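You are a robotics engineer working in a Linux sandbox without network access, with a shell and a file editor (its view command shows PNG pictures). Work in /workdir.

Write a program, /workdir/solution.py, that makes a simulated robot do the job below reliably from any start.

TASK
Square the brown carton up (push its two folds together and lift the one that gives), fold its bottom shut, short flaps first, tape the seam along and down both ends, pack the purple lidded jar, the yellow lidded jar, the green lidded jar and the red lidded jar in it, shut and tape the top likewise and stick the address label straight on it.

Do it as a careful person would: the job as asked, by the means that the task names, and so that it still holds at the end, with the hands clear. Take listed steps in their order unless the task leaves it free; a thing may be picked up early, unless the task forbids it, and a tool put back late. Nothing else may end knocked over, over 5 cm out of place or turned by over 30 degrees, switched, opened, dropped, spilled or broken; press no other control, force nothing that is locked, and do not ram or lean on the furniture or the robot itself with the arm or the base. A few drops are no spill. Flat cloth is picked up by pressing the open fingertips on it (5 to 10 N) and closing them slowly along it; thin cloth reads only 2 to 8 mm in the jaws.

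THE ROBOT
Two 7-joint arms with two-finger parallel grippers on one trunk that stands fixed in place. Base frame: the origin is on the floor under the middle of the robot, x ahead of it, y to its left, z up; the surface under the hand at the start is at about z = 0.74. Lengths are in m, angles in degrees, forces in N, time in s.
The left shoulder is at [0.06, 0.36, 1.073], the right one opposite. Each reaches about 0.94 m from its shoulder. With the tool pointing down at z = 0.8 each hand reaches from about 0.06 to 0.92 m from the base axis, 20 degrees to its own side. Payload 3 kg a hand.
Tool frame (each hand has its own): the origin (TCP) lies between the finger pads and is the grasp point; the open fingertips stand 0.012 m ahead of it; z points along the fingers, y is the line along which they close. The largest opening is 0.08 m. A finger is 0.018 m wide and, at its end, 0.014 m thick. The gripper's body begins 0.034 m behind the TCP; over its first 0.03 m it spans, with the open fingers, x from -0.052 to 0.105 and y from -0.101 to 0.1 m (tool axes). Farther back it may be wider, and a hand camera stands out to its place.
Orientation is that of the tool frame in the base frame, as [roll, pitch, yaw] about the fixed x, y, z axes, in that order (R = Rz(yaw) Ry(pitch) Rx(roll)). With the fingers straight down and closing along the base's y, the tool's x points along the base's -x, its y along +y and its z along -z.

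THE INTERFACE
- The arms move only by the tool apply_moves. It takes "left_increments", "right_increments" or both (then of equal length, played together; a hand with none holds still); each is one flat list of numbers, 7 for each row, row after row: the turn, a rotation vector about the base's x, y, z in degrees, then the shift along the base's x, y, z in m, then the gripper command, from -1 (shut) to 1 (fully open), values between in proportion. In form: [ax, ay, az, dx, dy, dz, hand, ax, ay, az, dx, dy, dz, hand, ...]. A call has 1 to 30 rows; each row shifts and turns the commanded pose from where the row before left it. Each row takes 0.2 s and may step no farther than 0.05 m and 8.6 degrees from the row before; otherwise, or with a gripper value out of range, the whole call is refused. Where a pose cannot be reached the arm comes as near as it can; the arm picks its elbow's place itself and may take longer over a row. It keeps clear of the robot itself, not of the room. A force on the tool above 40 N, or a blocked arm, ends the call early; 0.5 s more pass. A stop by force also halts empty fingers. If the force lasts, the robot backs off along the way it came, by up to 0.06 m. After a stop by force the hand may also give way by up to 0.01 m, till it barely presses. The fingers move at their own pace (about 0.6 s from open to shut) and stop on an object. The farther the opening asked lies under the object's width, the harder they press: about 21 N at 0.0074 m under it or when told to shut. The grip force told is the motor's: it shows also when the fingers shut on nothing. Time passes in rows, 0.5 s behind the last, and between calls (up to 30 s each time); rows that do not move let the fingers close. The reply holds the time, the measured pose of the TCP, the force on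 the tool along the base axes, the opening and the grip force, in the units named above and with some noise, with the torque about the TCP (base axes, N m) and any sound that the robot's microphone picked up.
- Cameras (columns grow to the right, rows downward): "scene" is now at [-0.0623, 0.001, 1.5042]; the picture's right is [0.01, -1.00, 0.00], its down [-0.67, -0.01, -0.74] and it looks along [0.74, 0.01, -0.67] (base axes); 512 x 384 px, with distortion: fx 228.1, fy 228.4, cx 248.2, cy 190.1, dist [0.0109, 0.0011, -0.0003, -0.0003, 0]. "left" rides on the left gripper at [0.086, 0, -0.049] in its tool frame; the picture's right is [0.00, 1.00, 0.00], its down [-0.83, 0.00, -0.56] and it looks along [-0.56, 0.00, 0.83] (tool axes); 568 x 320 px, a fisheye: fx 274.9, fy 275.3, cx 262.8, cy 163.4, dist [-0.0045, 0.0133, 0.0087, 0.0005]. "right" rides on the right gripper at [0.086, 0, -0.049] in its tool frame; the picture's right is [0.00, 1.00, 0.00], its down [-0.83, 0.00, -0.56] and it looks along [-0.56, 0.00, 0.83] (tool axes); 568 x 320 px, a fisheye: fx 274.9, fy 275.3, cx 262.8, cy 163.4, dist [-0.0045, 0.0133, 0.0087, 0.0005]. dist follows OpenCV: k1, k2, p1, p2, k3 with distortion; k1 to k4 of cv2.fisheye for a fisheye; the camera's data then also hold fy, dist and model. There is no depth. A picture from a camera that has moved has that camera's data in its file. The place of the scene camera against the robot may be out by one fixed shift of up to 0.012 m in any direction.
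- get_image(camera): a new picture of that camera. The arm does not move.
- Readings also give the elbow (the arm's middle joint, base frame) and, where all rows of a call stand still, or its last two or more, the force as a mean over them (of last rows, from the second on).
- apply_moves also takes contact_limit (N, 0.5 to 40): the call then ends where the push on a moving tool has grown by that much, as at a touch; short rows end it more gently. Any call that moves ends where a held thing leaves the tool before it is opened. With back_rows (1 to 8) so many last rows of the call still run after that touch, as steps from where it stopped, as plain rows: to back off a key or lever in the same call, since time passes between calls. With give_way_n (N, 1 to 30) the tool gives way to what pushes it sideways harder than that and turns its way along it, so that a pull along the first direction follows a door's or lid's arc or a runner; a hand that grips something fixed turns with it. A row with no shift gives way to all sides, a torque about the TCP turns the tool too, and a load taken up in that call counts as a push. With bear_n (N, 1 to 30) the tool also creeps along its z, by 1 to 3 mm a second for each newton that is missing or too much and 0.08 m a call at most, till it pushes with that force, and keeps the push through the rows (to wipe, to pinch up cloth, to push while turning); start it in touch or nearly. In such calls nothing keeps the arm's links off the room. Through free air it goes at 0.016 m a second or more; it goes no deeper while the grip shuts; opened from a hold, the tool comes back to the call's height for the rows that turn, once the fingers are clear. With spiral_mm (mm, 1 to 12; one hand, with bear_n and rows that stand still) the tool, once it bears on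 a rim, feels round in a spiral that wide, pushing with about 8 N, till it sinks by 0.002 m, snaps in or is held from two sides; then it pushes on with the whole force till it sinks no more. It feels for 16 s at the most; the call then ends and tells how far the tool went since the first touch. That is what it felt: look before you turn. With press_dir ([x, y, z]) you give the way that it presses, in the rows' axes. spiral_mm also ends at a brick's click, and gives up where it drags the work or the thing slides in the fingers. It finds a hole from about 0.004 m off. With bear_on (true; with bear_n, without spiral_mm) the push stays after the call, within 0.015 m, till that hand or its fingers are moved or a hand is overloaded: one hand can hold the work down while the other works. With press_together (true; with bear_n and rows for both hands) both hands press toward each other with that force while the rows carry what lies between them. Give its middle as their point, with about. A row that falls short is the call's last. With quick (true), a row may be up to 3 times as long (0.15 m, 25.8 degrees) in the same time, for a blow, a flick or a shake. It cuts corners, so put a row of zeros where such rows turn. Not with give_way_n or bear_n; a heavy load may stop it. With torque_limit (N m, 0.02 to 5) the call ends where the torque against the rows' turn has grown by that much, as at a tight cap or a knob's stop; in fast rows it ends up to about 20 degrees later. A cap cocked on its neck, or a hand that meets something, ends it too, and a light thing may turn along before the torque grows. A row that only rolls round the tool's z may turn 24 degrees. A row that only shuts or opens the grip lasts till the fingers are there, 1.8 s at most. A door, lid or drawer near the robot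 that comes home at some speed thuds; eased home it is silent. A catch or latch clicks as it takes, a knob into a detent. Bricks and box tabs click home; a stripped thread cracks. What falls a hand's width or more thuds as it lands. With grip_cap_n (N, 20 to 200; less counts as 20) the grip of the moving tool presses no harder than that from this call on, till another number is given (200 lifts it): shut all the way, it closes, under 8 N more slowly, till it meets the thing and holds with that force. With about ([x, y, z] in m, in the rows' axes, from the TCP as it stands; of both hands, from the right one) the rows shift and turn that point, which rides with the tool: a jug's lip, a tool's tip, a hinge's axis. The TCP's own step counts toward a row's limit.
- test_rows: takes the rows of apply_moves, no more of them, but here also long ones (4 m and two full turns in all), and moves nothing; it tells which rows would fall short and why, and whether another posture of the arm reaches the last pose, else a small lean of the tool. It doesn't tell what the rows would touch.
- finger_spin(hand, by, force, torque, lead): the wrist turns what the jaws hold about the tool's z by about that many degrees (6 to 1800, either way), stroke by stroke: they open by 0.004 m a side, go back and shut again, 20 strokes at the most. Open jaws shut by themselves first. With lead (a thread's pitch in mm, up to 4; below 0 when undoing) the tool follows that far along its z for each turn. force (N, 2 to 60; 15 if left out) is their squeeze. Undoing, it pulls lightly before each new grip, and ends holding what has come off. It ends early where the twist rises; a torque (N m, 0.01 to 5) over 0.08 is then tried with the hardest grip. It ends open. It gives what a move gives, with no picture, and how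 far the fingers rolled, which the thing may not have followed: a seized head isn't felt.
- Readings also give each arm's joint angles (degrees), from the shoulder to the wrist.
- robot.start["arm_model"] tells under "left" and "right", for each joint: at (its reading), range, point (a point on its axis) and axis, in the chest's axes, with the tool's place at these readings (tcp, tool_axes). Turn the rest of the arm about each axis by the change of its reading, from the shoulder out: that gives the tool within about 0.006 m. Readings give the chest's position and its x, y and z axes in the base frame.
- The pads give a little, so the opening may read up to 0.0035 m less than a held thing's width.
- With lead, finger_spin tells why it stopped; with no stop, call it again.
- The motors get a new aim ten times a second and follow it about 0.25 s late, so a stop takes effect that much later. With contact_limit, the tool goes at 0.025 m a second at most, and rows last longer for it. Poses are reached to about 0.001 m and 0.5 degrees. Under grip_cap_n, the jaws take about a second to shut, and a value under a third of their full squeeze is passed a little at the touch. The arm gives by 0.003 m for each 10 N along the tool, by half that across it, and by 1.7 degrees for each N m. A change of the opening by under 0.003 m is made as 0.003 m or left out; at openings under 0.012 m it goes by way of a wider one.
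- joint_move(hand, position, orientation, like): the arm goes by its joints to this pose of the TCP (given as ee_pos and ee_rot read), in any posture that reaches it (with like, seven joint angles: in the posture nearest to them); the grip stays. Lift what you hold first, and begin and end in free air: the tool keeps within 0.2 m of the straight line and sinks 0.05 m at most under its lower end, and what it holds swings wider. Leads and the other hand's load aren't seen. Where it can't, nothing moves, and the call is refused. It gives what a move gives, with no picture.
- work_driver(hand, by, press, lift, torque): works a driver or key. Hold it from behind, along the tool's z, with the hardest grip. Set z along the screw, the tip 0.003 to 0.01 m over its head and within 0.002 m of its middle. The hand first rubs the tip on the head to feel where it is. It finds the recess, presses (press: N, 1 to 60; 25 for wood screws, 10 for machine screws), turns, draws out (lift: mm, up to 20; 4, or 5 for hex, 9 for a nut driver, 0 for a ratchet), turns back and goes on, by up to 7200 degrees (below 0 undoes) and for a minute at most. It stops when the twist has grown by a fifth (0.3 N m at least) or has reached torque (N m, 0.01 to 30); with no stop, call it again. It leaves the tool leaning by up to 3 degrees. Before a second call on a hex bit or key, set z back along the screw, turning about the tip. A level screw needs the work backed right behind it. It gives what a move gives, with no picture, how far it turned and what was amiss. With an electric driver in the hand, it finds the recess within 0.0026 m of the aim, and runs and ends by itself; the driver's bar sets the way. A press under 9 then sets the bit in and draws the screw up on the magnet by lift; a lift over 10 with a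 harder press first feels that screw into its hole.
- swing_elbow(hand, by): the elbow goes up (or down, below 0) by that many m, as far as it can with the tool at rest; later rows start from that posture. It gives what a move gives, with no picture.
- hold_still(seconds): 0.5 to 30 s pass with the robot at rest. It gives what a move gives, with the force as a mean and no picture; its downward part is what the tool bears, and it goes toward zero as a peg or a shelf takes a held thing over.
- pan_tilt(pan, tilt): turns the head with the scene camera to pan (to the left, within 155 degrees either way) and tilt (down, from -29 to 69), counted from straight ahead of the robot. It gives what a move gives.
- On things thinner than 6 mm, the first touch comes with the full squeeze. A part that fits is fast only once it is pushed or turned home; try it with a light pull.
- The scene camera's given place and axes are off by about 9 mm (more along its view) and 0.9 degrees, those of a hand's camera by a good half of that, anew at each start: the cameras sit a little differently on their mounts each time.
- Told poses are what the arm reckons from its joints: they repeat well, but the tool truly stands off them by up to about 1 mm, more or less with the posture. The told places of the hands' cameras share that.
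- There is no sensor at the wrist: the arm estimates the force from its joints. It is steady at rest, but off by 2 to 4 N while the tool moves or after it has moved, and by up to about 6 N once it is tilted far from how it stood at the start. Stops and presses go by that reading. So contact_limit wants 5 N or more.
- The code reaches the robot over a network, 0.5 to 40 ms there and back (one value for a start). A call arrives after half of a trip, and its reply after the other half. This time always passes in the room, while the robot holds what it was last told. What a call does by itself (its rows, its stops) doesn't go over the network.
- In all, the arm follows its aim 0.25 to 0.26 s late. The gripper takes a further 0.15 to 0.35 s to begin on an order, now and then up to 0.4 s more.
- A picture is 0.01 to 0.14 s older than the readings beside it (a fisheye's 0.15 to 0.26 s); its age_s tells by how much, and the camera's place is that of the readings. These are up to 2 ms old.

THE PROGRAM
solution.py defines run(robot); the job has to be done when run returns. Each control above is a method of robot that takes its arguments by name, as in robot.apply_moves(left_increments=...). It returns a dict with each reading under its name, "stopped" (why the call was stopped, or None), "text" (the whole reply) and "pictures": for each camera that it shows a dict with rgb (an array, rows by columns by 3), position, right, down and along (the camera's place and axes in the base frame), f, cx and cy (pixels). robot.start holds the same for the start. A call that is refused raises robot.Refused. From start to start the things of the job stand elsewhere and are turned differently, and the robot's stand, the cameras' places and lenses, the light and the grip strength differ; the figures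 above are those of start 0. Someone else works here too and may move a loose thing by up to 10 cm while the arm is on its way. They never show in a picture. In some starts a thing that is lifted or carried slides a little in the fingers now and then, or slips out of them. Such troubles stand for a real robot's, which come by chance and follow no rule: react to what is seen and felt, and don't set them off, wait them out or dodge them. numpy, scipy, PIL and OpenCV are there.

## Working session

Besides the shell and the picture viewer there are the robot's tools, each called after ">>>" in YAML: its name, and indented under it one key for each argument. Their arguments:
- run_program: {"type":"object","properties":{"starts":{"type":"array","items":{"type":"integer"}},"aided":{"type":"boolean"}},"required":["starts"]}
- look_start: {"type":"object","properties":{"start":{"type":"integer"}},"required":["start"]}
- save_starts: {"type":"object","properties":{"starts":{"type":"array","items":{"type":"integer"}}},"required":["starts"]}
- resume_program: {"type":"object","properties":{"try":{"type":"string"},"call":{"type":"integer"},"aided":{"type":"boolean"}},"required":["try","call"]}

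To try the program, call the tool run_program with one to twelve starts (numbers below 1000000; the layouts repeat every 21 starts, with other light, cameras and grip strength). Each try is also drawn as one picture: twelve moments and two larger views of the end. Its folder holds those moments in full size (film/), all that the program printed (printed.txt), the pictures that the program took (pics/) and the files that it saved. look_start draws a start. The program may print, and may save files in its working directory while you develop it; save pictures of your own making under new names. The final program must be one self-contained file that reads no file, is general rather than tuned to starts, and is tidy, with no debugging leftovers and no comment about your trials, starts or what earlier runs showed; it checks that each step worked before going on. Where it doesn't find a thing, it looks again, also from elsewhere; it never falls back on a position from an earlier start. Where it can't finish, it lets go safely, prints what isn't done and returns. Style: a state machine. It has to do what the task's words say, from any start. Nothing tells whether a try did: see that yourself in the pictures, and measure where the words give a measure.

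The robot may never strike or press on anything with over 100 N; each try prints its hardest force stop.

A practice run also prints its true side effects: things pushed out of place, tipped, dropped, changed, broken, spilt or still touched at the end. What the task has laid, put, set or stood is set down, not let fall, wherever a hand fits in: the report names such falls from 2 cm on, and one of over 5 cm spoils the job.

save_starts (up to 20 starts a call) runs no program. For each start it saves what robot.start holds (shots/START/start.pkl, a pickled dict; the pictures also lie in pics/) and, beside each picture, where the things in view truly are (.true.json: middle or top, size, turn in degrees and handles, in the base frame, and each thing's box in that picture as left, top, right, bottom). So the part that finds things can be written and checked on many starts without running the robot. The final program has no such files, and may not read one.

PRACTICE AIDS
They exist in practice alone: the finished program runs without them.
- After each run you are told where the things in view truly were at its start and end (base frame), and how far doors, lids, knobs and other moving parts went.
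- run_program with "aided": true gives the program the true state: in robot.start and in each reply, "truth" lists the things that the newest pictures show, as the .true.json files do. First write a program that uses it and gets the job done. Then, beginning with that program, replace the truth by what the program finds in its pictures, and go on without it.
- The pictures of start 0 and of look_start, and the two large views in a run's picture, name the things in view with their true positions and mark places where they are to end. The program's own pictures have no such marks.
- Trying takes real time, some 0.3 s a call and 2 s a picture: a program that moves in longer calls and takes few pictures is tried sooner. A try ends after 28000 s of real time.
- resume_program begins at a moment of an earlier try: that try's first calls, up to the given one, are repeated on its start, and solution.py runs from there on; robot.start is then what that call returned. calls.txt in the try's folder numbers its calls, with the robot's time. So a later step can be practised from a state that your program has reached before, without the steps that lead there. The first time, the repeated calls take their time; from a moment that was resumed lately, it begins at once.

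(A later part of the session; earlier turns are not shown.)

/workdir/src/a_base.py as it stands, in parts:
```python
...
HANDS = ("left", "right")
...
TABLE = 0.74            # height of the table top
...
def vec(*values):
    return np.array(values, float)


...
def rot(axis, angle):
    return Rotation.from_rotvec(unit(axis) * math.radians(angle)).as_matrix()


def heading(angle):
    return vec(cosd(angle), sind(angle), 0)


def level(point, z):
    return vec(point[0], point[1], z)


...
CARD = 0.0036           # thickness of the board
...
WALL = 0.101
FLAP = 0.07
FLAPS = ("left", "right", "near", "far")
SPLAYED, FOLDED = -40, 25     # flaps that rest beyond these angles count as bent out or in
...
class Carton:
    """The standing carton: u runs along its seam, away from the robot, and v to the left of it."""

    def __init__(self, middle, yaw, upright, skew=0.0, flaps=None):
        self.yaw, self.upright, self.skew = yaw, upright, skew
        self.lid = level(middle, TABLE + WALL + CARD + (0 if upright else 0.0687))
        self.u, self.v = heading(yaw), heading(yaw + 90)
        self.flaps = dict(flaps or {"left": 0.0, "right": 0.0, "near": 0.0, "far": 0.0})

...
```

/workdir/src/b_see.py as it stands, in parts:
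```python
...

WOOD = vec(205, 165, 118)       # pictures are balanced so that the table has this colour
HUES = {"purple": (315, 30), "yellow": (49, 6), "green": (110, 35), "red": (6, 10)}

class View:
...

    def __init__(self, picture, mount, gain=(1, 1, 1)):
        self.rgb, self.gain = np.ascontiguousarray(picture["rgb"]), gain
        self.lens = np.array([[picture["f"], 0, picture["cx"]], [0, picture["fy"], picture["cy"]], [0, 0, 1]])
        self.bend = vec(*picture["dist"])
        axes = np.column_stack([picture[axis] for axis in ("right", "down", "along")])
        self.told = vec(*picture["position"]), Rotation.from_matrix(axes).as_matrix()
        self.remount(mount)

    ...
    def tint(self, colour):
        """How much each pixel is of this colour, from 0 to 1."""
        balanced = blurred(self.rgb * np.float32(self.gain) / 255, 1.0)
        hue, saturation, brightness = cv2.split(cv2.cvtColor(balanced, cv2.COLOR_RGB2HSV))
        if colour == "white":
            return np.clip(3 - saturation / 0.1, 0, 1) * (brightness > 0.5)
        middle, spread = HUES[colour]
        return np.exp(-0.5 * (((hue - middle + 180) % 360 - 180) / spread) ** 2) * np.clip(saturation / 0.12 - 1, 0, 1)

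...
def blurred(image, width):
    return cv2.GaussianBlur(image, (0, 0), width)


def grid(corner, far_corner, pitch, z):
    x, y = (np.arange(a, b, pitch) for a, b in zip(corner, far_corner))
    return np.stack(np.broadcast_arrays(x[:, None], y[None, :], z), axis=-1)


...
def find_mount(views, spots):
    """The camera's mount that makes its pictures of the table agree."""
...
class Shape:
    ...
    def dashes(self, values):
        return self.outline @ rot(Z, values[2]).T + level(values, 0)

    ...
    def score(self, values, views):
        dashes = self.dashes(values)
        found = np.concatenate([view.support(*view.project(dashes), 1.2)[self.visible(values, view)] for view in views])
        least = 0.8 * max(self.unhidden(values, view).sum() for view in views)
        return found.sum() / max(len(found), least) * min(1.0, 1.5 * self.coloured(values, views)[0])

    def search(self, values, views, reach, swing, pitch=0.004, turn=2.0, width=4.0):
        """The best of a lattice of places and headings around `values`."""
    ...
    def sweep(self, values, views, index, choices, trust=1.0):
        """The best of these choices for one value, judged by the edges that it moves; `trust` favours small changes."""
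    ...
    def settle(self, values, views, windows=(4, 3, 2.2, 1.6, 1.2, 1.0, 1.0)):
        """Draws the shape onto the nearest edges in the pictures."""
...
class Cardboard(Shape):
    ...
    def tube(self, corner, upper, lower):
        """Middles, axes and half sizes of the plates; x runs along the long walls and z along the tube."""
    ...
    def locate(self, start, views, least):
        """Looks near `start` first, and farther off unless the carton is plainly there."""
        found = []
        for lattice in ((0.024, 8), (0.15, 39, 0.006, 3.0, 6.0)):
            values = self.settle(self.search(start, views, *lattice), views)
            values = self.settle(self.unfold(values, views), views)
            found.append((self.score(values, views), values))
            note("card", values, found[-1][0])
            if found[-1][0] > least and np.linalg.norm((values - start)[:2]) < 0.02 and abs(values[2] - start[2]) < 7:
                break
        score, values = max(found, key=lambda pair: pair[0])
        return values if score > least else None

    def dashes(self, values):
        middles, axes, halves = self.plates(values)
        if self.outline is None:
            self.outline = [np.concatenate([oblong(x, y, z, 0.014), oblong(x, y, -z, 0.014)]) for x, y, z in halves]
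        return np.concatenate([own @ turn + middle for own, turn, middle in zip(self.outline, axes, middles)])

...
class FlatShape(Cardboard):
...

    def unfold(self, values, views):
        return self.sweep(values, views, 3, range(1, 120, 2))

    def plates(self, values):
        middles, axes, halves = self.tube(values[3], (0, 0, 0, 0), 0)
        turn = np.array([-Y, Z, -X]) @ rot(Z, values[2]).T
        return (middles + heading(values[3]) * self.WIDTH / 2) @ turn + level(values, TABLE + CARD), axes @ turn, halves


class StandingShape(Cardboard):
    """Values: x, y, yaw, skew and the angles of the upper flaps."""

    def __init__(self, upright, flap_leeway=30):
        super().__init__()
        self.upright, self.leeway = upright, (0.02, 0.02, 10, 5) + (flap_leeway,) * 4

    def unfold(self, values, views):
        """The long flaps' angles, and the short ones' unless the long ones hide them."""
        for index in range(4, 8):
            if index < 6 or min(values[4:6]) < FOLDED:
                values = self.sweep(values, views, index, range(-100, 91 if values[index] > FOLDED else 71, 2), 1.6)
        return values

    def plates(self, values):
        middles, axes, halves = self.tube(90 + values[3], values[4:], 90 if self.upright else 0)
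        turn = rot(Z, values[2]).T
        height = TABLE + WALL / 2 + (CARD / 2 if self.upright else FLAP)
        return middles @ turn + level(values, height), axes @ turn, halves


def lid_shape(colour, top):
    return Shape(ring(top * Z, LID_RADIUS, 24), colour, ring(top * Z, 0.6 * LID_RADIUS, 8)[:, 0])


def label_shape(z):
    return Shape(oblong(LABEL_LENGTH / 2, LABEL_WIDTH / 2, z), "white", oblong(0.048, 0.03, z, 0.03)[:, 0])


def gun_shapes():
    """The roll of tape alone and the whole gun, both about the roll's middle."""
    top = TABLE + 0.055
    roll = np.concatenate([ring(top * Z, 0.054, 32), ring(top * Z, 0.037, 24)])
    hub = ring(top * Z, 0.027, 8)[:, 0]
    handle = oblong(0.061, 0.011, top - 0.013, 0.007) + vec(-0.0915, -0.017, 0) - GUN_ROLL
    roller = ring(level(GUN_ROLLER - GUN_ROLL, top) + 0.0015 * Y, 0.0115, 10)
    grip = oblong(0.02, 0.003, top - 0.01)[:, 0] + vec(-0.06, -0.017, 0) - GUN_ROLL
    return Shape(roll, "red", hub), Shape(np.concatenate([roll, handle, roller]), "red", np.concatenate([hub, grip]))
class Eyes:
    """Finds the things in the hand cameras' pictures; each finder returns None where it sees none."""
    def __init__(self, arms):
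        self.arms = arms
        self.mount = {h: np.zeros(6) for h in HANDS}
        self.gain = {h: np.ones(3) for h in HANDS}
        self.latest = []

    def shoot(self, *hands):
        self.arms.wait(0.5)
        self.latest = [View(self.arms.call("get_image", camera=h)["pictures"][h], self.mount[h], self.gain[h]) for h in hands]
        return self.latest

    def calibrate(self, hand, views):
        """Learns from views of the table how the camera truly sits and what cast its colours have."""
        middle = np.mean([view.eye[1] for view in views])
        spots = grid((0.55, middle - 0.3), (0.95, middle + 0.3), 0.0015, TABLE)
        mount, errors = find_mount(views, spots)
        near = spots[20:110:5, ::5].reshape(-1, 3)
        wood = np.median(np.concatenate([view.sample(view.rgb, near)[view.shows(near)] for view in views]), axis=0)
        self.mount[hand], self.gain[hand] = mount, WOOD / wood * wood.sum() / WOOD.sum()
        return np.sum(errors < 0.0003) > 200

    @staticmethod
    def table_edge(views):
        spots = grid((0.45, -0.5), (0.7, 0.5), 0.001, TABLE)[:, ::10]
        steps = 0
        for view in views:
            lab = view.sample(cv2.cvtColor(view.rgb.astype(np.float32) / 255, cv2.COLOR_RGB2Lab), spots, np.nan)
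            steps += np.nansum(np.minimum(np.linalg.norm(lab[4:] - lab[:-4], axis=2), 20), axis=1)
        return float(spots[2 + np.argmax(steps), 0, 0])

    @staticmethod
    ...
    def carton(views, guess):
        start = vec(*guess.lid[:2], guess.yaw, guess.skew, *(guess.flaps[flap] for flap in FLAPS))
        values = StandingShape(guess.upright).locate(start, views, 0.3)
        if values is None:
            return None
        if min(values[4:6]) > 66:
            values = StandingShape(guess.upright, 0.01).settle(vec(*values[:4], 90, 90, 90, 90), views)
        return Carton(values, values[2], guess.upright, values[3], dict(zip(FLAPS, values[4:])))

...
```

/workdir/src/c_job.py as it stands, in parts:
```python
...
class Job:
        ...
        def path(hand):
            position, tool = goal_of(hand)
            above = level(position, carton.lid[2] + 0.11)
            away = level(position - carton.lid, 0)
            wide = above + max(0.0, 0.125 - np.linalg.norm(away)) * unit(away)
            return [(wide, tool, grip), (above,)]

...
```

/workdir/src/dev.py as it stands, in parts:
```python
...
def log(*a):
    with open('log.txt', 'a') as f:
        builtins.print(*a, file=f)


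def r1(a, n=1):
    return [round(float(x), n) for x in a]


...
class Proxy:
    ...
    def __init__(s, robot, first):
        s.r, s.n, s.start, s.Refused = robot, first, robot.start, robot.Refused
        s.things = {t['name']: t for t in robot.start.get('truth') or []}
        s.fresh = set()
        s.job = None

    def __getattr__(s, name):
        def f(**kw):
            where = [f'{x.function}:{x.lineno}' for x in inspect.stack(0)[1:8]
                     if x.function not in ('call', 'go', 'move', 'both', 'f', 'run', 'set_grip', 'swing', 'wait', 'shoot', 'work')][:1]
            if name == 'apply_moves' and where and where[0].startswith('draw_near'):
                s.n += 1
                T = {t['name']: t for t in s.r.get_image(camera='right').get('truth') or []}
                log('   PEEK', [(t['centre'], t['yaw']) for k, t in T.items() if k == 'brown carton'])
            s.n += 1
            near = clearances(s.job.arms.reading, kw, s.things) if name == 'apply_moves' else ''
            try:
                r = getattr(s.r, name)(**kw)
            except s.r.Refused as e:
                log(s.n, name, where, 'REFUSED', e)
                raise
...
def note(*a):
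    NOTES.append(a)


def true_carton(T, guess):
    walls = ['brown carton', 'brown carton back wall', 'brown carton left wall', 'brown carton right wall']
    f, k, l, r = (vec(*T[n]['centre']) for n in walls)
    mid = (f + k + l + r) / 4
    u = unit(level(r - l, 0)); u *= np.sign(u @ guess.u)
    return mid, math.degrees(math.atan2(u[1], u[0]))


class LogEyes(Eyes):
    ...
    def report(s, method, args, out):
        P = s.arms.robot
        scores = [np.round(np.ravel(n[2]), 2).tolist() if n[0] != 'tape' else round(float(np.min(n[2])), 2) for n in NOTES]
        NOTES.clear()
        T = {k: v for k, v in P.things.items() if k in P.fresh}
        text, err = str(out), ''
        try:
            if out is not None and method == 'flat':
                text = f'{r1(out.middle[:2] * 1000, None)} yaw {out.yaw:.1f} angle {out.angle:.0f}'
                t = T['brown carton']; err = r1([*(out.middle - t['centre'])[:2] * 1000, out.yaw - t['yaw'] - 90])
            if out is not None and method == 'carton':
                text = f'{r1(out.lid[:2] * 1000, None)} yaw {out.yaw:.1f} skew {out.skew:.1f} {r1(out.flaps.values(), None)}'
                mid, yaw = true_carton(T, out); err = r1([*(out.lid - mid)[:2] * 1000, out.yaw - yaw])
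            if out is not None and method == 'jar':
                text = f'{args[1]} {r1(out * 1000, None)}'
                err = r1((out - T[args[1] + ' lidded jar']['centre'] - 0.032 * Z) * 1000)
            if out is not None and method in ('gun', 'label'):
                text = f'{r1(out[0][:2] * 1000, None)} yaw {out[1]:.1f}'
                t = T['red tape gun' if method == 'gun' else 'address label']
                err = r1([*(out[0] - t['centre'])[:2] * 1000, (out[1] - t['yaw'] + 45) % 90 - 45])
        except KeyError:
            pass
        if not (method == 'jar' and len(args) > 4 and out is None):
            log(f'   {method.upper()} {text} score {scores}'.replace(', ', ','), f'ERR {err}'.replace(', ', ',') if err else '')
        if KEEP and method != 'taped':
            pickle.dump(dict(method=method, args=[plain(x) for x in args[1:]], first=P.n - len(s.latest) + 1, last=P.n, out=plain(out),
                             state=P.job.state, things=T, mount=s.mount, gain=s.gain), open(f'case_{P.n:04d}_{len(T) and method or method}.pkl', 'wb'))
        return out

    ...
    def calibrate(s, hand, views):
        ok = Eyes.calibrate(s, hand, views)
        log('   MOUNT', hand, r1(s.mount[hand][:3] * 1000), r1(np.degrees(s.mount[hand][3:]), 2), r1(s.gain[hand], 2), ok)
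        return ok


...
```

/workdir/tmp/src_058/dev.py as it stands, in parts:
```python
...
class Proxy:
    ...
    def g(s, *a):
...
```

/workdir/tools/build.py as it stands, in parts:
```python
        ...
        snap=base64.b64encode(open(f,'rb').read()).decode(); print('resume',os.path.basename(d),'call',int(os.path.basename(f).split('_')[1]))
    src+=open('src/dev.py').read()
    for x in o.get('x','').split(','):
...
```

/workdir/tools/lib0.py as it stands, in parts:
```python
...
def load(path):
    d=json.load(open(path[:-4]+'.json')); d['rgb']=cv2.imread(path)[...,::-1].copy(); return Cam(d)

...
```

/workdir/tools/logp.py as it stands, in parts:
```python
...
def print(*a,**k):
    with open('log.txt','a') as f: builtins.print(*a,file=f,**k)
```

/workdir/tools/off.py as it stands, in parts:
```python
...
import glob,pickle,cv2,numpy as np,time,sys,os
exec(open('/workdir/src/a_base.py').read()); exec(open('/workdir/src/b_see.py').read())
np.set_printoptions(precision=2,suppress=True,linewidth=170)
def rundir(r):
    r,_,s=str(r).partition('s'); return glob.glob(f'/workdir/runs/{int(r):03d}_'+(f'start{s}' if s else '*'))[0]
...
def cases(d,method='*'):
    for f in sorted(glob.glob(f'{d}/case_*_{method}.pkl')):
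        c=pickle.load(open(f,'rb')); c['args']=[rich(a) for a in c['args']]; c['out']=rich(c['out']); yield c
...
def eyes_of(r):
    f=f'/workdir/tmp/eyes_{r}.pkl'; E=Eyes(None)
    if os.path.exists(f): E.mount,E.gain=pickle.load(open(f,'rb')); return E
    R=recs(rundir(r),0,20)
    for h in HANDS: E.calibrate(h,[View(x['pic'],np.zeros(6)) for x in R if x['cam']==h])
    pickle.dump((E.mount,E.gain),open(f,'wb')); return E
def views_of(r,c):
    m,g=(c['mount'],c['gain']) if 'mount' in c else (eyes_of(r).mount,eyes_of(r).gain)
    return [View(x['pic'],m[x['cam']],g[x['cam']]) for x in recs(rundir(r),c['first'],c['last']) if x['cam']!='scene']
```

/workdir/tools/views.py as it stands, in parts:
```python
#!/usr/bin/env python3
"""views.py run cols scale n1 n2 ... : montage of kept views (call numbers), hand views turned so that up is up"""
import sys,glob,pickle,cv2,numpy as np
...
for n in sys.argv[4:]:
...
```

View /workdir/tmp/a.png

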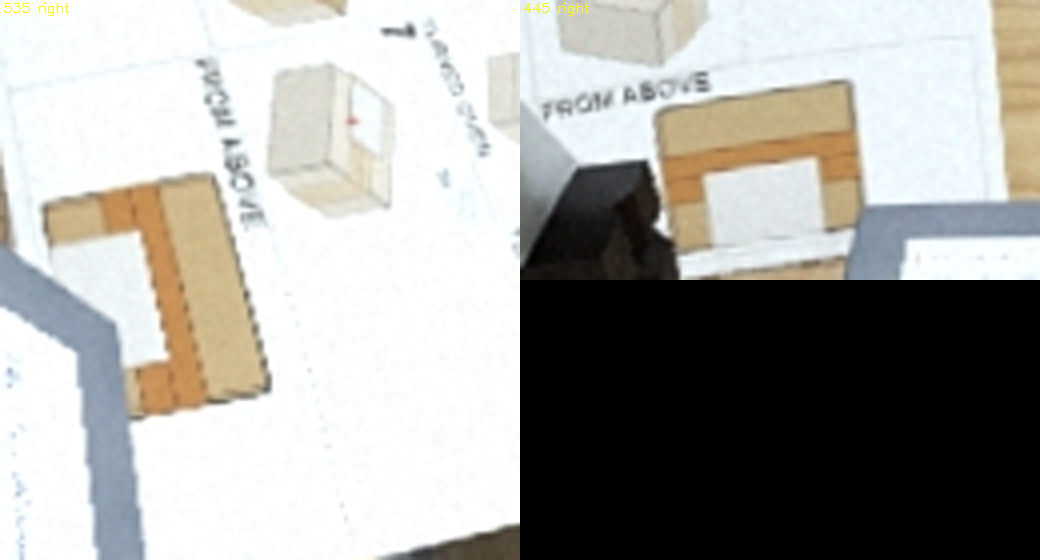

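```bash
cd /workdir; cat > tools/tapestat.py <<'E'
import sys,re,glob
for d in sys.argv[1:]:
  for f in sorted(glob.glob(f'/workdir/runs/{int(d):03d}_*/log.txt')):
    st=None; out=''
    for l in open(f):
        if l.startswith('=='):
            st=l.split()[1]
            if st=='tape_far_end': out=f.split('/')[-2][4:].replace('start','s')+' '
            elif st in('tape_seam','tape_near_end'): out+='| '
            elif out: print(out); out=''
        m=re.search(r'roll:\d+ \|R \[[^]]*\] F\[([^]]*)\] g([\d.]+)',l) or re.search(r'tape_far_end:\d+ \|R \[8[^]]*\] F\[([^]]*)\] g([\d.]+)',l)
        if m and st and st.startswith('tape'):
            F=[float(x) for x in m.group(1).split(',')]; g=float(m.group(2))
            out+=f"{F[0]:.0f},{F[2]:.0f}"+(f"g{g-22:.1f}" if g>22.25 else '')+('r' if 'rip' in l else '')+('S' if 'snap' in l else '')+' '
E
python3 tools/tapestat.py 59 60
```

```text
s5 1,-2 8,-1g1.7 9,-3g4.1r 1,-2 | 5,27r 4,23g0.9r 3,13g1.8r 3,6g1.8r | 2,-1g0.3r 1,-1g0.3 -3,-1g0.3r -5,-0g0.3 -6,-1g0.3 -8,-0g0.3 -8,-1g0.5 -8,0g0.6r -8,-2g0.6 -8,-2g0.6 2,-2g0.5S 
s5 1,-3 7,-1g1.2rS 7,-0g3.6r 2,-3 | 4,16r 4,17r 3,15g0.8r 3,8g0.8r | -1,-0r -6,-0r -7,-0 -8,-1g0.3r -9,1g0.8 -9,0g1.2r -8,1g1.2 -8,-2g1.2rS -7,0g1.2r 2,-2g0.9S 
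s10 1,-3 7,-4g1.2 7,-6g3.6r 1,-4 | 3,18r 4,18r 2,11g1.0r 2,5g1.0r | 1,-5r -3,-5r -6,-4 -7,-6 -10,-4 -11,-3g0.3r -9,-4g0.3r -11,-4g0.3 -8,-4g0.3 1,-5g0.3S 
s10 0,-4 7,-4g0.9r 4,1g2.8r 0,-5 | 1,6 1,7r 3,10r 2,5r | -4,4 -11,6 -13,5 -19,8g1.0 -18,7g2.1 -20,7g3.6 -22,7g4.8 2,-4g0.7 
s10 0,-3 7,-3g0.9r 6,1g2.8r 0,-4 | 2,6 3,8r 4,10r 3,6r | 1,-5 -3,-5r -8,-4 -10,-4 -10,-3g0.3r -9,-4g0.3r -8,-4g0.3rS -10,-3g0.3 1,-5g0.3S 
s11 -0,-3 8,-3g0.9 8,-5g3.0r 1,-5r | 2,18 2,18r 1,20g0.4r 2,10g0.4r | 0,-4r -8,-3 -9,-3 -11,-5 -12,-2r -10,-2r -12,-3 -10,-2 -1,-3S 
s11 -1,-3 8,-4g1.0rS 8,-7g3.4rS -0,-5 | 2,16r 3,16r 3,14r 1,9r | 0,-3 -7,-3r -9,-2 -12,-2 -13,-2r -13,-2r -12,-3 -12,-3rS -0,-5S 
s12 2,-4 7,-5g1.1r 8,-6g3.5r 3,-6 | 4,13r 4,14r 5,9g1.1r 3,2g1.1r | 4,-4r -1,-4r -4,-4 -5,-4g0.4r -6,-5g0.9 -6,-4g0.9r -5,-4g0.9 -4,-4g0.9 2,-5S 
s12 4,-6 9,-5g1.3r 9,-7g4.0r 3,-6 | 4,13r 6,16r 5,8g1.1r 6,2g1.1r | 5,-5r -1,-4r -3,-4 -5,-5g0.4r -5,-4g0.9 -5,-4g0.9r -4,-4g0.9rS -4,-4g0.9r 3,-6S 
s13 2,-5 10,-3g0.6r 11,-5g3.0r 2,-5r | 4,14 6,14r 4,13r 5,10r | 3,-4r -2,-3r -3,-3 -5,-2 -6,-3r -8,-3 -8,-4 -8,-4r -7,-3 -6,-4 2,-6S 
s13 2,-4 10,-3g1.0rS 10,-4g3.4r 3,-4 | 5,13r 6,15r 6,15r 5,8r | 2,-5 -5,-4r -8,-4 -9,-2r -8,-1r -6,-1 -8,-0rS 3,-4S 
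s6 -2,-6 5,-6g1.1 6,-8g3.5r -0,-7 | 1,15r 2,16r -0,11g0.8r -2,5g0.8r | -0,-6r -4,-6r -5,-6 -8,-7 -9,-7 -11,-7r -13,-6 -11,-8r -10,-6 -12,-5 -1,-7S 
s6 0,-7 7,-7g1.1r 7,-3g3.2r 1,-7 | 1,5 1,7r 1,8r 1,4r | -0,-8 -5,-8r -10,-6 -10,-5r -9,-5 -10,-5r -9,-6rS -3,-6S 
s7 2,-4 10,-7g0.7r 11,-5g3.1r 3,-3 | 4,10r 6,13r 5,12r 4,10r | 3,-3r -0,-4 -3,-4 -4,-4 -6,-4 -6,-4 -8,-4 -10,-2r -8,-3r -7,-4 -9,-2 3,-5S 
s7 4,-5 7,-4g0.9r 11,-1g3.1r 3,-4 | 4,9 5,10r 6,10r 4,7r | 4,-4r -3,-4 -6,-4 -8,-4r -7,-3 -6,-4r -6,-3rS 2,-5S 
s8 -1,-4 3,-4g1.2r 5,-6g3.5r -1,-3 | 1,15r 0,16r 0,11g0.8r -0,6g1.2r | -3,-3g0.4r -7,-2g0.4r -9,-2g0.4 -11,-3g0.4 -13,-2g0.4 -13,-0g0.4 -13,-2g0.4r -11,-1g0.4 -12,-0g0.4 -3,-5S 
s8 -2,-5 5,-4g1.6r 6,-6g4.2rS -0,-4 | 2,18r 2,18r 1,11g1.6r -0,6g1.6r | -2,-3r -8,-3g0.4r -10,-2g0.4 -12,-1g0.4 -12,-3g0.8 -12,-2g0.8r -12,-2g0.8rS -12,-1g0.8r -1,-5S 
s9 -1,-8 5,-9g6.1 5,-8g9.4r -1,-9r | -0,6g3.4r -0,5g3.4r -2,-8g3.4r -1,-7g2.8 | -2,-8g2.8 -2,-8g2.8 -1,-8g2.8 -2,-8g2.8 -5,-8g2.8r -6,-7g2.8 -7,-7g3.1 -8,-7g3.4 -7,-7g3.7 -6,-7g3.7 -6,-8g3.7 -6,-7g3.7 -2,-8g2.8S 
s9 -2,-8 2,-8g5.7rS 5,-8g8.7rS -1,-8 | 0,7g1.8r -0,5g2.1r -4,13g0.4r -0,-1g1.1 | -1,-7g0.8r -8,-7g0.8r -8,-7g0.8 -8,-7g1.4 -8,-6g1.8r -6,-7g1.8rS -7,-7g1.8 -7,-7g2.1r -2,-8g1.8S 
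```

```bash
cd /workdir; cat > tmp/g.py <<'E'
import sys; sys.path.insert(0,'/workdir/tools')
from off import *
for d in sorted(glob.glob('/workdir/runs/0[56][89 0]_*')):
    g=[]
    for f in sorted(glob.glob(d+'/view_*.pkl')):
        r=pickle.load(open(f,'rb'))['reading']
        g.append((r['left_gripper_force'],r['right_gripper_force'],r['left_finger_gap'],r['right_finger_gap']))
    if g: g=np.array(g); print(d[-11:],g.max(0)[:2], g[g[:,0].argmax(),2])
E
python3 tmp/g.py; grep -n "tape_far_end" -A22 runs/060_start9/log.txt | sed -n 1,36p | cut -c1-170
```

```text
/050_start0 [0.1 0.1] 0.0798
/058_start1 [ 0.2 29.4] 0.0795
/058_start2 [42.3 42.1] 0.0499
/058_start3 [ 0.2 40.1] 0.0801
/059_start4 [26.1 20.7] 0.0034
/059_start5 [31.6 23.8] 0.0033
060_start10 [33.  33.4] 0.0032
060_start11 [45.4 29.9] 0.0034
060_start12 [30.9 23.8] 0.0033
060_start13 [38.9 29.9] 0.0031
/060_start6 [36.  27.8] 0.0034
/060_start7 [39.1 30.5] 0.0033
/060_start8 [32.9 25.3] 0.0034
/060_start9 [20.8 16.6] 0.0033
142:== tape_far_end (after call 154)
143:155 t281 tape_far_end:1146 |R [646,-319,1117] F[-1.7,-0.6,-8.5] g22.1
144:156 t284 tape_far_end:1147 |R [807,-105,1047] F[-1.4,0.5,-8.1] g22.1
145-157 t286 roll:1140 |R [794,-105,1047] F[4.9,-1.6,-8.8] g28.1 T[0.07,-0.71,0.07]
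146-158 t289 roll:1140 |R [795,-106,1094] F[4.6,0.0,-8.0] g31.4 T[-0.14,-0.9,-0.01] >> heard: rip, rip
147-159 t293 roll:1140 |R [766,-102,1130] F[-1.2,-1.1,-8.7] g22.1 >> heard: rip
148-== tape_seam (after call 159)
149-160 t295 roll:1140 |R [766,-102,1114] F[-0.4,-0.8,6.2] g25.4 T[0.15,1.19,0.04] >> heard: rip
150-161 t298 roll:1140 |R [699,-97,1113] F[-0.3,-0.9,5.2] g25.4 T[0.11,1.1,-0.06] >> heard: rip, rip, rip
151-162 t299 tape_seam:1166 |L [581,-90,931] F[2.5,-2.4,-0.4] g79.9
152-163 t304 tape_seam:1167 |L [666,-41,937] F[1.3,-3.6,2.1] g49.8 NEAR [hands l.box-body 5]
153-164 t304 press_down:1090 |L [665,-41,929] F[1.6,-4.4,3.1] g49.8
154-165 t305 press_down:1090 |L [665,-41,928] F[-1.5,-3.2,16.3] g49.8
155-166 t306 press_down:1090 |L [665,-42,928] F[-3.6,-2.5,23.7] g49.8
156-167 t313 roll:1140 |R [523,-81,1105] F[-1.8,-0.7,-8.0] g25.4 T[0.1,0.56,-0.12] >> heard: rip, rip
157-168 t315 roll:1140 |R [483,-78,1100] F[-1.1,-0.2,-7.2] g24.8
158-== tape_near_end (after call 168)
159-169 t321 roll:1140 |R [344,-66,974] F[-1.9,0.4,-8.2] g24.8 q[15,-14,16,172,138,73,-61] T[0.09,0.76,-0.09]
160-170 t321 roll:1140 |R [348,-66,974] F[-2.1,-0.1,-8.2] g24.8 q[15,-13,16,172,138,74,-62] T[0.23,0.79,0.0]
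161-171 t322 roll:1140 |R [351,-67,974] F[-1.2,-0.3,-8.0] g24.8 q[14,-12,16,171,137,74,-62] T[0.1,0.96,-0.1]
162-172 t323 roll:1140 |R [352,-66,974] F[-1.8,-0.9,-8.0] g24.8 q[14,-12,16,171,137,74,-62] T[0.14,0.78,-0.13]
163-173 t324 roll:1140 |R [354,-67,974] F[-4.6,-0.4,-8.0] g24.8 q[14,-12,15,171,137,73,-61] T[0.14,1.17,0.05] >> heard: rip
164-174 t324 roll:1140 |R [354,-67,974] F[-6.5,0.0,-7.2] g24.8 q[14,-12,15,171,137,73,-61] T[-0.04,1.25,-0.12]
165-175 t325 roll:1140 |R [357,-67,974] F[-7.4,0.4,-7.3] g25.1 q[14,-12,15,170,136,73,-61] T[0.1,1.23,-0.11]
166-176 t326 roll:1140 |R [359,-67,974] F[-8.1,0.5,-7.3] g25.4 q[14,-11,15,170,136,73,-61] T[0.05,1.32,-0.07]
--
427:== tape_far_end (after call 432)
428:433 t793 tape_far_end:1146 |R [649,-320,1121] F[-1.2,0.2,-7.7] g22.1
429:434 t796 tape_far_end:1147 |R [816,-101,982] F[-1.8,-0.8,-7.9] g22.1
430-435 t798 roll:1140 |R [802,-100,982] F[2.4,-1.8,-7.8] g27.7 T[-0.13,-0.71,-0.03] >> heard: rip, snap, rip
431-436 t801 roll:1140 |R [803,-100,1029] F[4.8,0.0,-7.8] g30.7 T[-0.08,-0.77,0.11] >> heard: snap, rip, rip
432-437 t805 roll:1140 |R [775,-95,1065] F[-1.1,-0.2,-7.8] g22.1
433-== tape_seam (after call 437)
434-438 t807 roll:1140 |R [775,-93,1048] F[0.5,0.0,7.0] g23.8 T[0.05,1.06,-0.01] >> heard: rip
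435-439 t810 roll:1140 |R [708,-83,1046] F[-0.2,-0.4,5.1] g24.1 T[0.0,1.03,-0.02] >> heard: rip, rip, rip
436-440 t811 tape_seam:1166 |L [588,-69,862] F[1.0,-0.6,-0.4] g79.9
```

```bash
cd /workdir; python3 - <<'E'
p='src/b_see.py'; s=open(p).read()
s=s.replace('''WOOD = vec(205, 165, 118)       # pictures are balanced so that the table has this colour
HUES = {"purple": (315, 30), "yellow": (49, 6), "green": (110, 35), "red": (6, 10)}''','''HUES = {"purple": (295, 25), "yellow": (54, 8), "green": (125, 30), "red": (4, 10)}     # middle and spread''')
s=s.replace('''    def __init__(self, picture, mount, gain=(1, 1, 1)):
        self.rgb, self.gain = np.ascontiguousarray(picture["rgb"]), gain
''','''    def __init__(self, picture, mount):
        self.rgb = np.ascontiguousarray(picture["rgb"])
''')
s=s.replace('''        balanced = blurred(self.rgb * np.float32(self.gain) / 255, 1.0)
        hue, saturation, brightness = cv2.split(cv2.cvtColor(balanced, cv2.COLOR_RGB2HSV))
''','''        smooth = blurred(self.rgb.astype(np.float32) / 255, 1.0)
        hue, saturation, brightness = cv2.split(cv2.cvtColor(smooth, cv2.COLOR_RGB2HSV))
''')
s=s.replace('''        self.gain = {h: np.ones(3) for h in HANDS}
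''','')
s=s.replace(", self.mount[h], self.gain[h]) for h in hands]",", self.mount[h]) for h in hands]")
old=s[s.index('        """Learns from views of the table how'):s.index('        return np.sum(errors < 0.0003)')]
s=s.replace(old,'''        """Learns from views of the table how the camera truly sits."""
        middle = np.mean([view.eye[1] for view in views])
        self.mount[hand], errors = find_mount(views, grid((0.55, middle - 0.3), (0.95, middle + 0.3), 0.0015, TABLE))
''')
old=s[s.index('    def unfold(self, values, views):\n        """The long flaps'):s.index('    def plates(self, values):\n        middles, axes, halves = self.tube(90')]
s=s.replace(old,'''    def unfold(self, values, views):
        """The long flaps' angles, and the short ones' unless the long ones hide them."""
        shut = vec(*values[:4], 90, 90, 90, 90)
        for index in range(4, 8):
            if index < 6 or min(values[4:6]) < FOLDED:
                values = self.sweep(values, views, index, range(-100, 71, 2), 1.6)
        if min(values[4:6]) > FOLDED:
            values[6:] = 88
        values, shut = self.settle(values, views), StandingShape(self.upright, 0.01).settle(shut, views)
        note("shut", values, (self.score(values, views), self.score(shut, views)))
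        return max(values, shut, key=lambda trial: self.score(trial, views))

''')
s=s.replace('''        return self.sweep(values, views, 3, range(1, 120, 2))''','''        return self.settle(self.sweep(values, views, 3, range(1, 120, 2)), views)''')
s=s.replace('''            values = self.settle(self.search(start, views, *lattice), views)
            values = self.settle(self.unfold(values, views), views)
''','''            values = self.unfold(self.settle(self.search(start, views, *lattice), views), views)
''')
s=s.replace('''        if min(values[4:6]) > 66:
            values = StandingShape(guess.upright, 0.01).settle(vec(*values[:4], 90, 90, 90, 90), views)
''','')
open(p,'w').write(s)
p='src/dev.py'; s=open(p).read()
s=s.replace(", mount=s.mount, gain=s.gain)",", mount=s.mount)").replace(", r1(s.gain[hand], 2), ok)",", ok)")
i=s.index("            if name == 'apply_moves' and where and where[0].startswith('draw_near')"); j=s.index("            s.n += 1\n            near =")
s=s[:i]+s[j:]
open(p,'w').write(s)
p='tools/off.py'; s=open(p).read()
s=s.replace("m,g=(c['mount'],c['gain']) if 'mount' in c else (eyes_of(r).mount,eyes_of(r).gain)","m=c['mount'] if 'mount' in c else eyes_of(r).mount").replace(",m[x['cam']],g[x['cam']])",",m[x['cam']])").replace("E.mount,E.gain=pickle.load(open(f,'rb'))","E.mount=pickle.load(open(f,'rb'))[0]").replace("(E.mount,E.gain)","(E.mount,None)")
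open(p,'w').write(s)
E
cat > tmp/v14.py <<'E'
import sys; sys.path.insert(0,'/workdir/tools')
import off; from off import *
N=[]; off.note=lambda *a: N.append(a)
for r in sys.argv[1:]:
  out=r+' '
  for c in cases(rundir(r),'carton'):
    g=c['args'][0]; views=views_of(r,c)
    o=Eyes.carton(views,g)
    try: T=true_carton(c['things'],g); tf=[T.flaps[k] for k in FLAPS]
    except KeyError: tf=[np.nan]*4
    a,b=[n[2] for n in N if n[0]=='shut'][0]; N.clear()
    bad=o is None or np.nanmax(np.abs(vec(*tf)-[o.flaps[k] for k in FLAPS]).tolist()+[0])>6
    out+=f"{tf[0]:.0f}:{a*100:.0f}/{b*100:.0f}"+(f' BAD{c["first"]} {o and [round(x) for x in o.flaps.values()]} {tf}' if bad else '')+' '
  print(out,flush=True)
E
(python3 tmp/v14.py 60s10 60s7 59s4 60s13 > tmp/o1 & python3 tmp/v14.py 60s9 60s8 60s6 >tmp/o2; wait); cat tmp/o1 tmp/o2
```

```text
60s10 0:50/43 -52:53/23 -52:50/23 52:43/30 BAD128 [52, 52, 80, 81] [52.3, 52.2, 88.2, 88.2] 90:43/34 BAD182 [74, 74, 88, 88] [90.3, 90.3, 90.0, 90.0] 90:31/36 1:50/40 -71:55/19 -71:60/22 -71:59/19 -71:57/19 -71:56/19 -71:53/16 -71:49/19 -71:47/17 37:50/25 BAD380 [37, 40, 95, 89] [37.3, 40.0, 87.5, 87.6] 90:39/35 BAD433 [55, 65, 86, 85] [90.3, 90.3, 90.0, 90.0] 90:40/41 90:37/34 BAD489 [52, 65, 86, 84] [90.3, 90.3, 90.0, 90.0] 90:45/36 BAD497 [75, 73, 88, 88] [90.3, 90.3, 90.0, 90.0] 90:32/33 
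60s7 0:45/41 -52:51/29 -52:52/27 53:51/35 90:47/39 BAD183 [72, 74, 88, 88] [90.3, 90.3, 90.0, 90.0] 90:46/38 BAD191 [73, 73, 88, 88] [90.3, 90.3, 90.0, 90.0] 1:47/35 -70:54/20 -70:59/23 -70:57/22 -70:56/21 -70:54/20 -70:53/20 -70:47/22 -70:47/18 36:48/24 90:48/38 BAD433 [74, 73, 88, 88] [90.3, 90.3, 90.0, 90.0] 90:49/40 BAD441 [74, 74, 88, 88] [90.3, 90.3, 90.0, 90.0] 90:46/38 BAD458 [74, 73, 88, 88] [90.3, 90.3, 90.0, 90.0] 90:48/39 BAD475 [74, 73, 88, 88] [90.3, 90.3, 90.0, 90.0] 90:46/37 BAD492 [74, 73, 88, 88] [90.3, 90.3, 90.0, 90.0] 90:46/37 BAD509 [74, 73, 88, 88] [90.3, 90.3, 90.0, 90.0] 90:47/38 BAD526 [74, 73, 88, 88] [90.3, 90.3, 90.0, 90.0] 90:48/39 BAD546 [74, 74, 88, 88] [90.3, 90.3, 90.0, 90.0] 
59s4 0:46/44 0:48/41 -52:48/24 
60s13 0:48/41 -52:51/17 -52:51/22 52:44/30 BAD127 [52, 52, 79, 81] [52.5, 52.4, 88.5, 88.5] 90:33/35 90:44/36 BAD190 [56, 67, 85, 82] [90.3, 90.3, 90.0, 90.0] 1:48/33 -70:55/15 -70:58/19 -70:57/18 -70:56/17 -70:55/19 -70:52/17 -70:48/17 -70:47/15 36:52/25 90:41/35 BAD433 [56, 67, 89, 84] [90.3, 90.3, 90.0, 90.0] 90:41/35 BAD441 [56, 67, 88, 84] [90.3, 90.3, 90.0, 90.0] 90:34/32 BAD479 [53, 14, 20, 34] [90.3, 90.3, 89.9, 89.9] 
60s9 0:47/35 -51:49/20 -51:46/20 53:46/30 BAD137 [53, 51, 90, 81] [52.7, 52.4, 88.6, 88.6] 90:38/35 BAD194 [65, 51, 88, 88] [90.3, 90.3, 90.0, 90.0] 90:37/35 BAD202 [64, 51, 88, 85] [90.3, 90.3, 90.0, 90.0] 1:50/36 -70:52/19 -70:58/23 -70:56/21 -70:56/22 -70:55/21 -70:54/19 -70:52/20 -70:45/15 -70:48/16 40:49/26 90:45/36 BAD468 [75, 73, 88, 88] [90.3, 90.3, 90.0, 90.0] 90:45/34 BAD476 [75, 73, 88, 88] [90.3, 90.3, 90.0, 90.0] 90:36/35 BAD514 [51, 22, 18, 31] [90.3, 90.3, 89.9, 89.9] 
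60s8 0:43/37 -52:47/24 -51:48/22 52:39/25 90:36/31 BAD181 [74, 74, 88, 88] [90.3, 90.3, 90.0, 90.0] 90:24/31 1:49/36 -69:55/17 -69:58/22 -69:56/20 -69:56/18 -69:53/17 -69:52/17 -69:50/16 -69:45/12 -69:44/17 42:41/23 90:42/34 BAD454 [75, 72, 88, 88] [90.3, 90.3, 90.0, 90.0] 90:42/36 BAD462 [75, 73, 88, 88] [90.3, 90.3, 90.0, 90.0] 90:32/33 
60s6 0:48/44 -51:48/23 -51:46/23 52:44/31 BAD127 [52, 51, 80, 82] [52.5, 52.2, 88.5, 88.5] 90:39/36 BAD181 [55, 66, 84, 88] [90.3, 90.3, 90.0, 90.0] 90:40/37 BAD189 [56, 67, 83, 78] [90.3, 90.3, 90.0, 90.0] 2:50/42 -70:53/18 -70:57/21 -70:57/21 -70:58/22 -70:55/21 -70:54/20 -70:46/16 -70:46/17 36:46/25 90:43/39 BAD431 [55, 66, 88, 87] [90.3, 90.3, 90.0, 90.0] 90:42/38 BAD439 [55, 73, 84, 86] [90.3, 90.3, 90.0, 90.0] 90:35/36 
```

```bash
cd /workdir; python3 - <<'E'
p='src/b_see.py'; s=open(p).read()
old=s[s.index('class StandingShape'):s.index('def lid_shape')]
s=s.replace(old,'''class StandingShape(Cardboard):
    """Values: x, y, yaw, skew and the angles of the upper flaps."""
    leeway = (0.02, 0.02, 10, 5, 30, 30, 30, 30)

    def __init__(self, upright):
        super().__init__()
        self.upright = upright

    def unfold(self, values, views):
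        """The long flaps' angles, and the short ones' unless the long ones hold them down."""
        for index in range(4, 8):
            if index >= 6 and min(values[4:6]) > FOLDED:
                values[index] = 88
            else:
                values = self.sweep(values, views, index, range(-100, 71, 2), 1.6)
        return self.settle(values, views)

    def plates(self, values):
        middles, axes, halves = self.tube(90 + values[3], values[4:], 90 if self.upright else 0)
        turn = rot(Z, values[2]).T
        height = TABLE + WALL / 2 + (CARD / 2 if self.upright else FLAP)
        return middles @ turn + level(values, height), axes @ turn, halves


class TapedShape(StandingShape):
    """The flaps are shut, and the tape hides the seam."""
    leeway = (0.02, 0.02, 10, 5, 0.01, 0.01, 0.01, 0.01)

    def unfold(self, values, views):
        return values

    def unhidden(self, values, view):
        aside = (self.dashes(values).mean(axis=1) - level(values, 0)) @ heading(values[2] + 90)
        return super().unhidden(values, view) & (np.abs(aside) > 0.01)


''')
old=s[s.index("        start = vec(*guess.lid[:2]"):s.index("    @staticmethod\n    def taped")]
s=s.replace(old,'''        shape = (TapedShape if guess.shut else StandingShape)(guess.upright)
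        values = shape.locate(vec(*guess.lid[:2], guess.yaw, guess.skew, *(guess.flaps[flap] for flap in FLAPS)), views, 0.3)
        if values is None:
            return None
        return Carton(values, values[2], guess.upright, values[3], dict(zip(FLAPS, values[4:])), guess.shut)

''')
open(p,'w').write(s)
p='src/a_base.py'; s=open(p).read()
s=s.replace('''skew=0.0, flaps=None):
        self.yaw, self.upright, self.skew = yaw, upright, skew
''','''skew=0.0, flaps=None, shut=False):
        self.yaw, self.upright, self.skew, self.shut = yaw, upright, skew, shut
''').replace('''dict(flaps or {"left": 0.0, "right": 0.0, "near": 0.0, "far": 0.0})''','''flaps or dict.fromkeys(FLAPS, 0.0)''')
open(p,'w').write(s)
E
cat > tmp/v14.py <<'E'
import sys; sys.path.insert(0,'/workdir/tools')
import off; from off import *
N=[]; off.note=lambda *a: N.append(a)
for r in sys.argv[1:]:
  out=r+' '
  for c in cases(rundir(r),'carton'):
    g=c['args'][0]; views=views_of(r,c)
    try: T=true_carton(c['things'],g); tf=[T.flaps[k] for k in FLAPS]
    except KeyError: continue
    if not tf[0]>25: continue
    out+=f" |{tf[0]:.0f}:"
    for shut in (0,1):
        g.shut=shut; g.flaps=dict.fromkeys(FLAPS,90.) if shut else dict(left=45,right=45,near=88,far=88)
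        o=Eyes.carton(views,g); out+=f" {N[0][2]*100:.0f}"+('X' if o is None else f"e{np.linalg.norm(o.lid-T.lid)*1000:.0f}" if np.linalg.norm(o.lid-T.lid)>0.002 else ''); N.clear()
  print(out,flush=True)
E
(python3 tmp/v14.py 60s10 60s11 60s13 > tmp/o1 & python3 tmp/v14.py 60s9 60s8 60s6 >tmp/o2; wait); cat tmp/o1 tmp/o2; python3 tools/views.py 60s13 3 0.9 72 78 79;  ls runs/060_start13/case_007*
```

```text
60s10  |52: 44 39 |90: 36 44 |90: 31 45 |37: 50 36 |90: 38 47 |90: 40 53 |90: 37 46 |90: 37 48 |90: 34 45
60s11  |52: 42 38 |90: 35 43 |90: 31 45 |39: 49 35 |90: 38 47 |90: 37 47 |90: 34 47
60s13  |52: 44 39 |90: 35 44 |90: 34 45 |36: 52 35 |90: 37 46 |90: 37 47 |90: 33 45
60s9  |53: 46 39 |90: 36 44 |90: 37 44 |40: 49 37 |90: 39 47 |90: 38 46 |90: 34 48
60s8  |52: 39 32 |90: 34 39 |90: 34 39 |42: 41e3 32 |90: 34 45 |90: 33 47 |90: 27X 46
60s6  |52: 44 40 |90: 39 45 |90: 40 46 |36: 46 35 |90: 42 52 |90: 42 50 |90: 37 48
runs/060_start13/case_0074_carton.pklTraceback (most recent call last):
  File "/workdir/tools/views.py", line 7, in <module>
    r=pickle.load(open(f'{d}/view_{int(n):04d}.pkl','rb')); im=cv2.imdecode(np.frombuffer(r['pic']['rgb'],np.uint8),1)[...,::-1].copy()
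                  ~~~~^^^^^^^^^^^^^^^^^^^^^^^^^^^^^^^^^^^
FileNotFoundError: [Errno 2] No such file or directory: '/workdir/runs/060_start13/view_0072.pkl'
```

```bash
cd /workdir; ls runs/060_start13/case_006*; grep -A16 "== crease" runs/060_start13/log.txt | cut -c1-200; n=$(ls runs/060_start13/case_006*flat* | tail -1 | sed 's/.*case_0*//; s/_.*//'); python3 tools/views.py 60s13 2 1.2 $n 73
```

```text
runs/060_start13/case_0066_flat.pkl
== crease (after call 55)
56 t77 crease:948 |L [452,100,919] F[0.6,0.7,1.1] g15.6 |R [562,-281,948] F[0.4,-2.1,1.6] g79.6
57 t80 crease:949 |L [447,-15,772] F[-0.1,5.0,-1.0] g15.6 T[-0.01,0.03,-0.69]
58 t81 crease:950 |L [467,-15,741] F[0.3,3.8,-0.1] g15.6 T[-0.09,-0.04,-0.52]
59 t82 crease:951 |L [507,-15,742] F[-0.2,4.9,-0.6] g15.6 T[-0.06,-0.12,-0.72]
60 t84 crease:952 |L [507,-15,742] F[-0.1,4.9,-0.5] g3.1 T[0.08,-0.13,-0.71]
61 t85 crease:959 |R [592,-261,773] F[0.8,-0.8,2.3] g0.0
62 t90 crease:960 |R [593,-37,836] F[1.8,-3.2,2.4] g0.0
63 t116 crease:961 |L [507,-14,742] F[0.2,5.5,0.1] g3.1 |R [593,-37,836] F[1.7,-2.5,2.3] g0.0
64 t120 crease:962 |R [550,-441,998] F[2.0,-1.7,1.8] g0.0
   FLAT [615,-3] yaw -1.5 angle 92 score [[0.33]] ERR [1.3,-3.5,-1.5]
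== upend (after call 66)
67 t126 upend:972 |L [567,-15,1008] F[-0.3,0.6,-0.7] g3.1
68 t129 upend:976 |L [646,-148,987] F[0.3,1.4,0.4] g3.1
69 t130 upend:977 |L [647,-148,971] F[0.8,1.6,0.5] g3.1
70 t132 upend:978 |L [647,-148,971] F[0.7,1.8,0.9] g28.5
== take_stock (after call 70)
```

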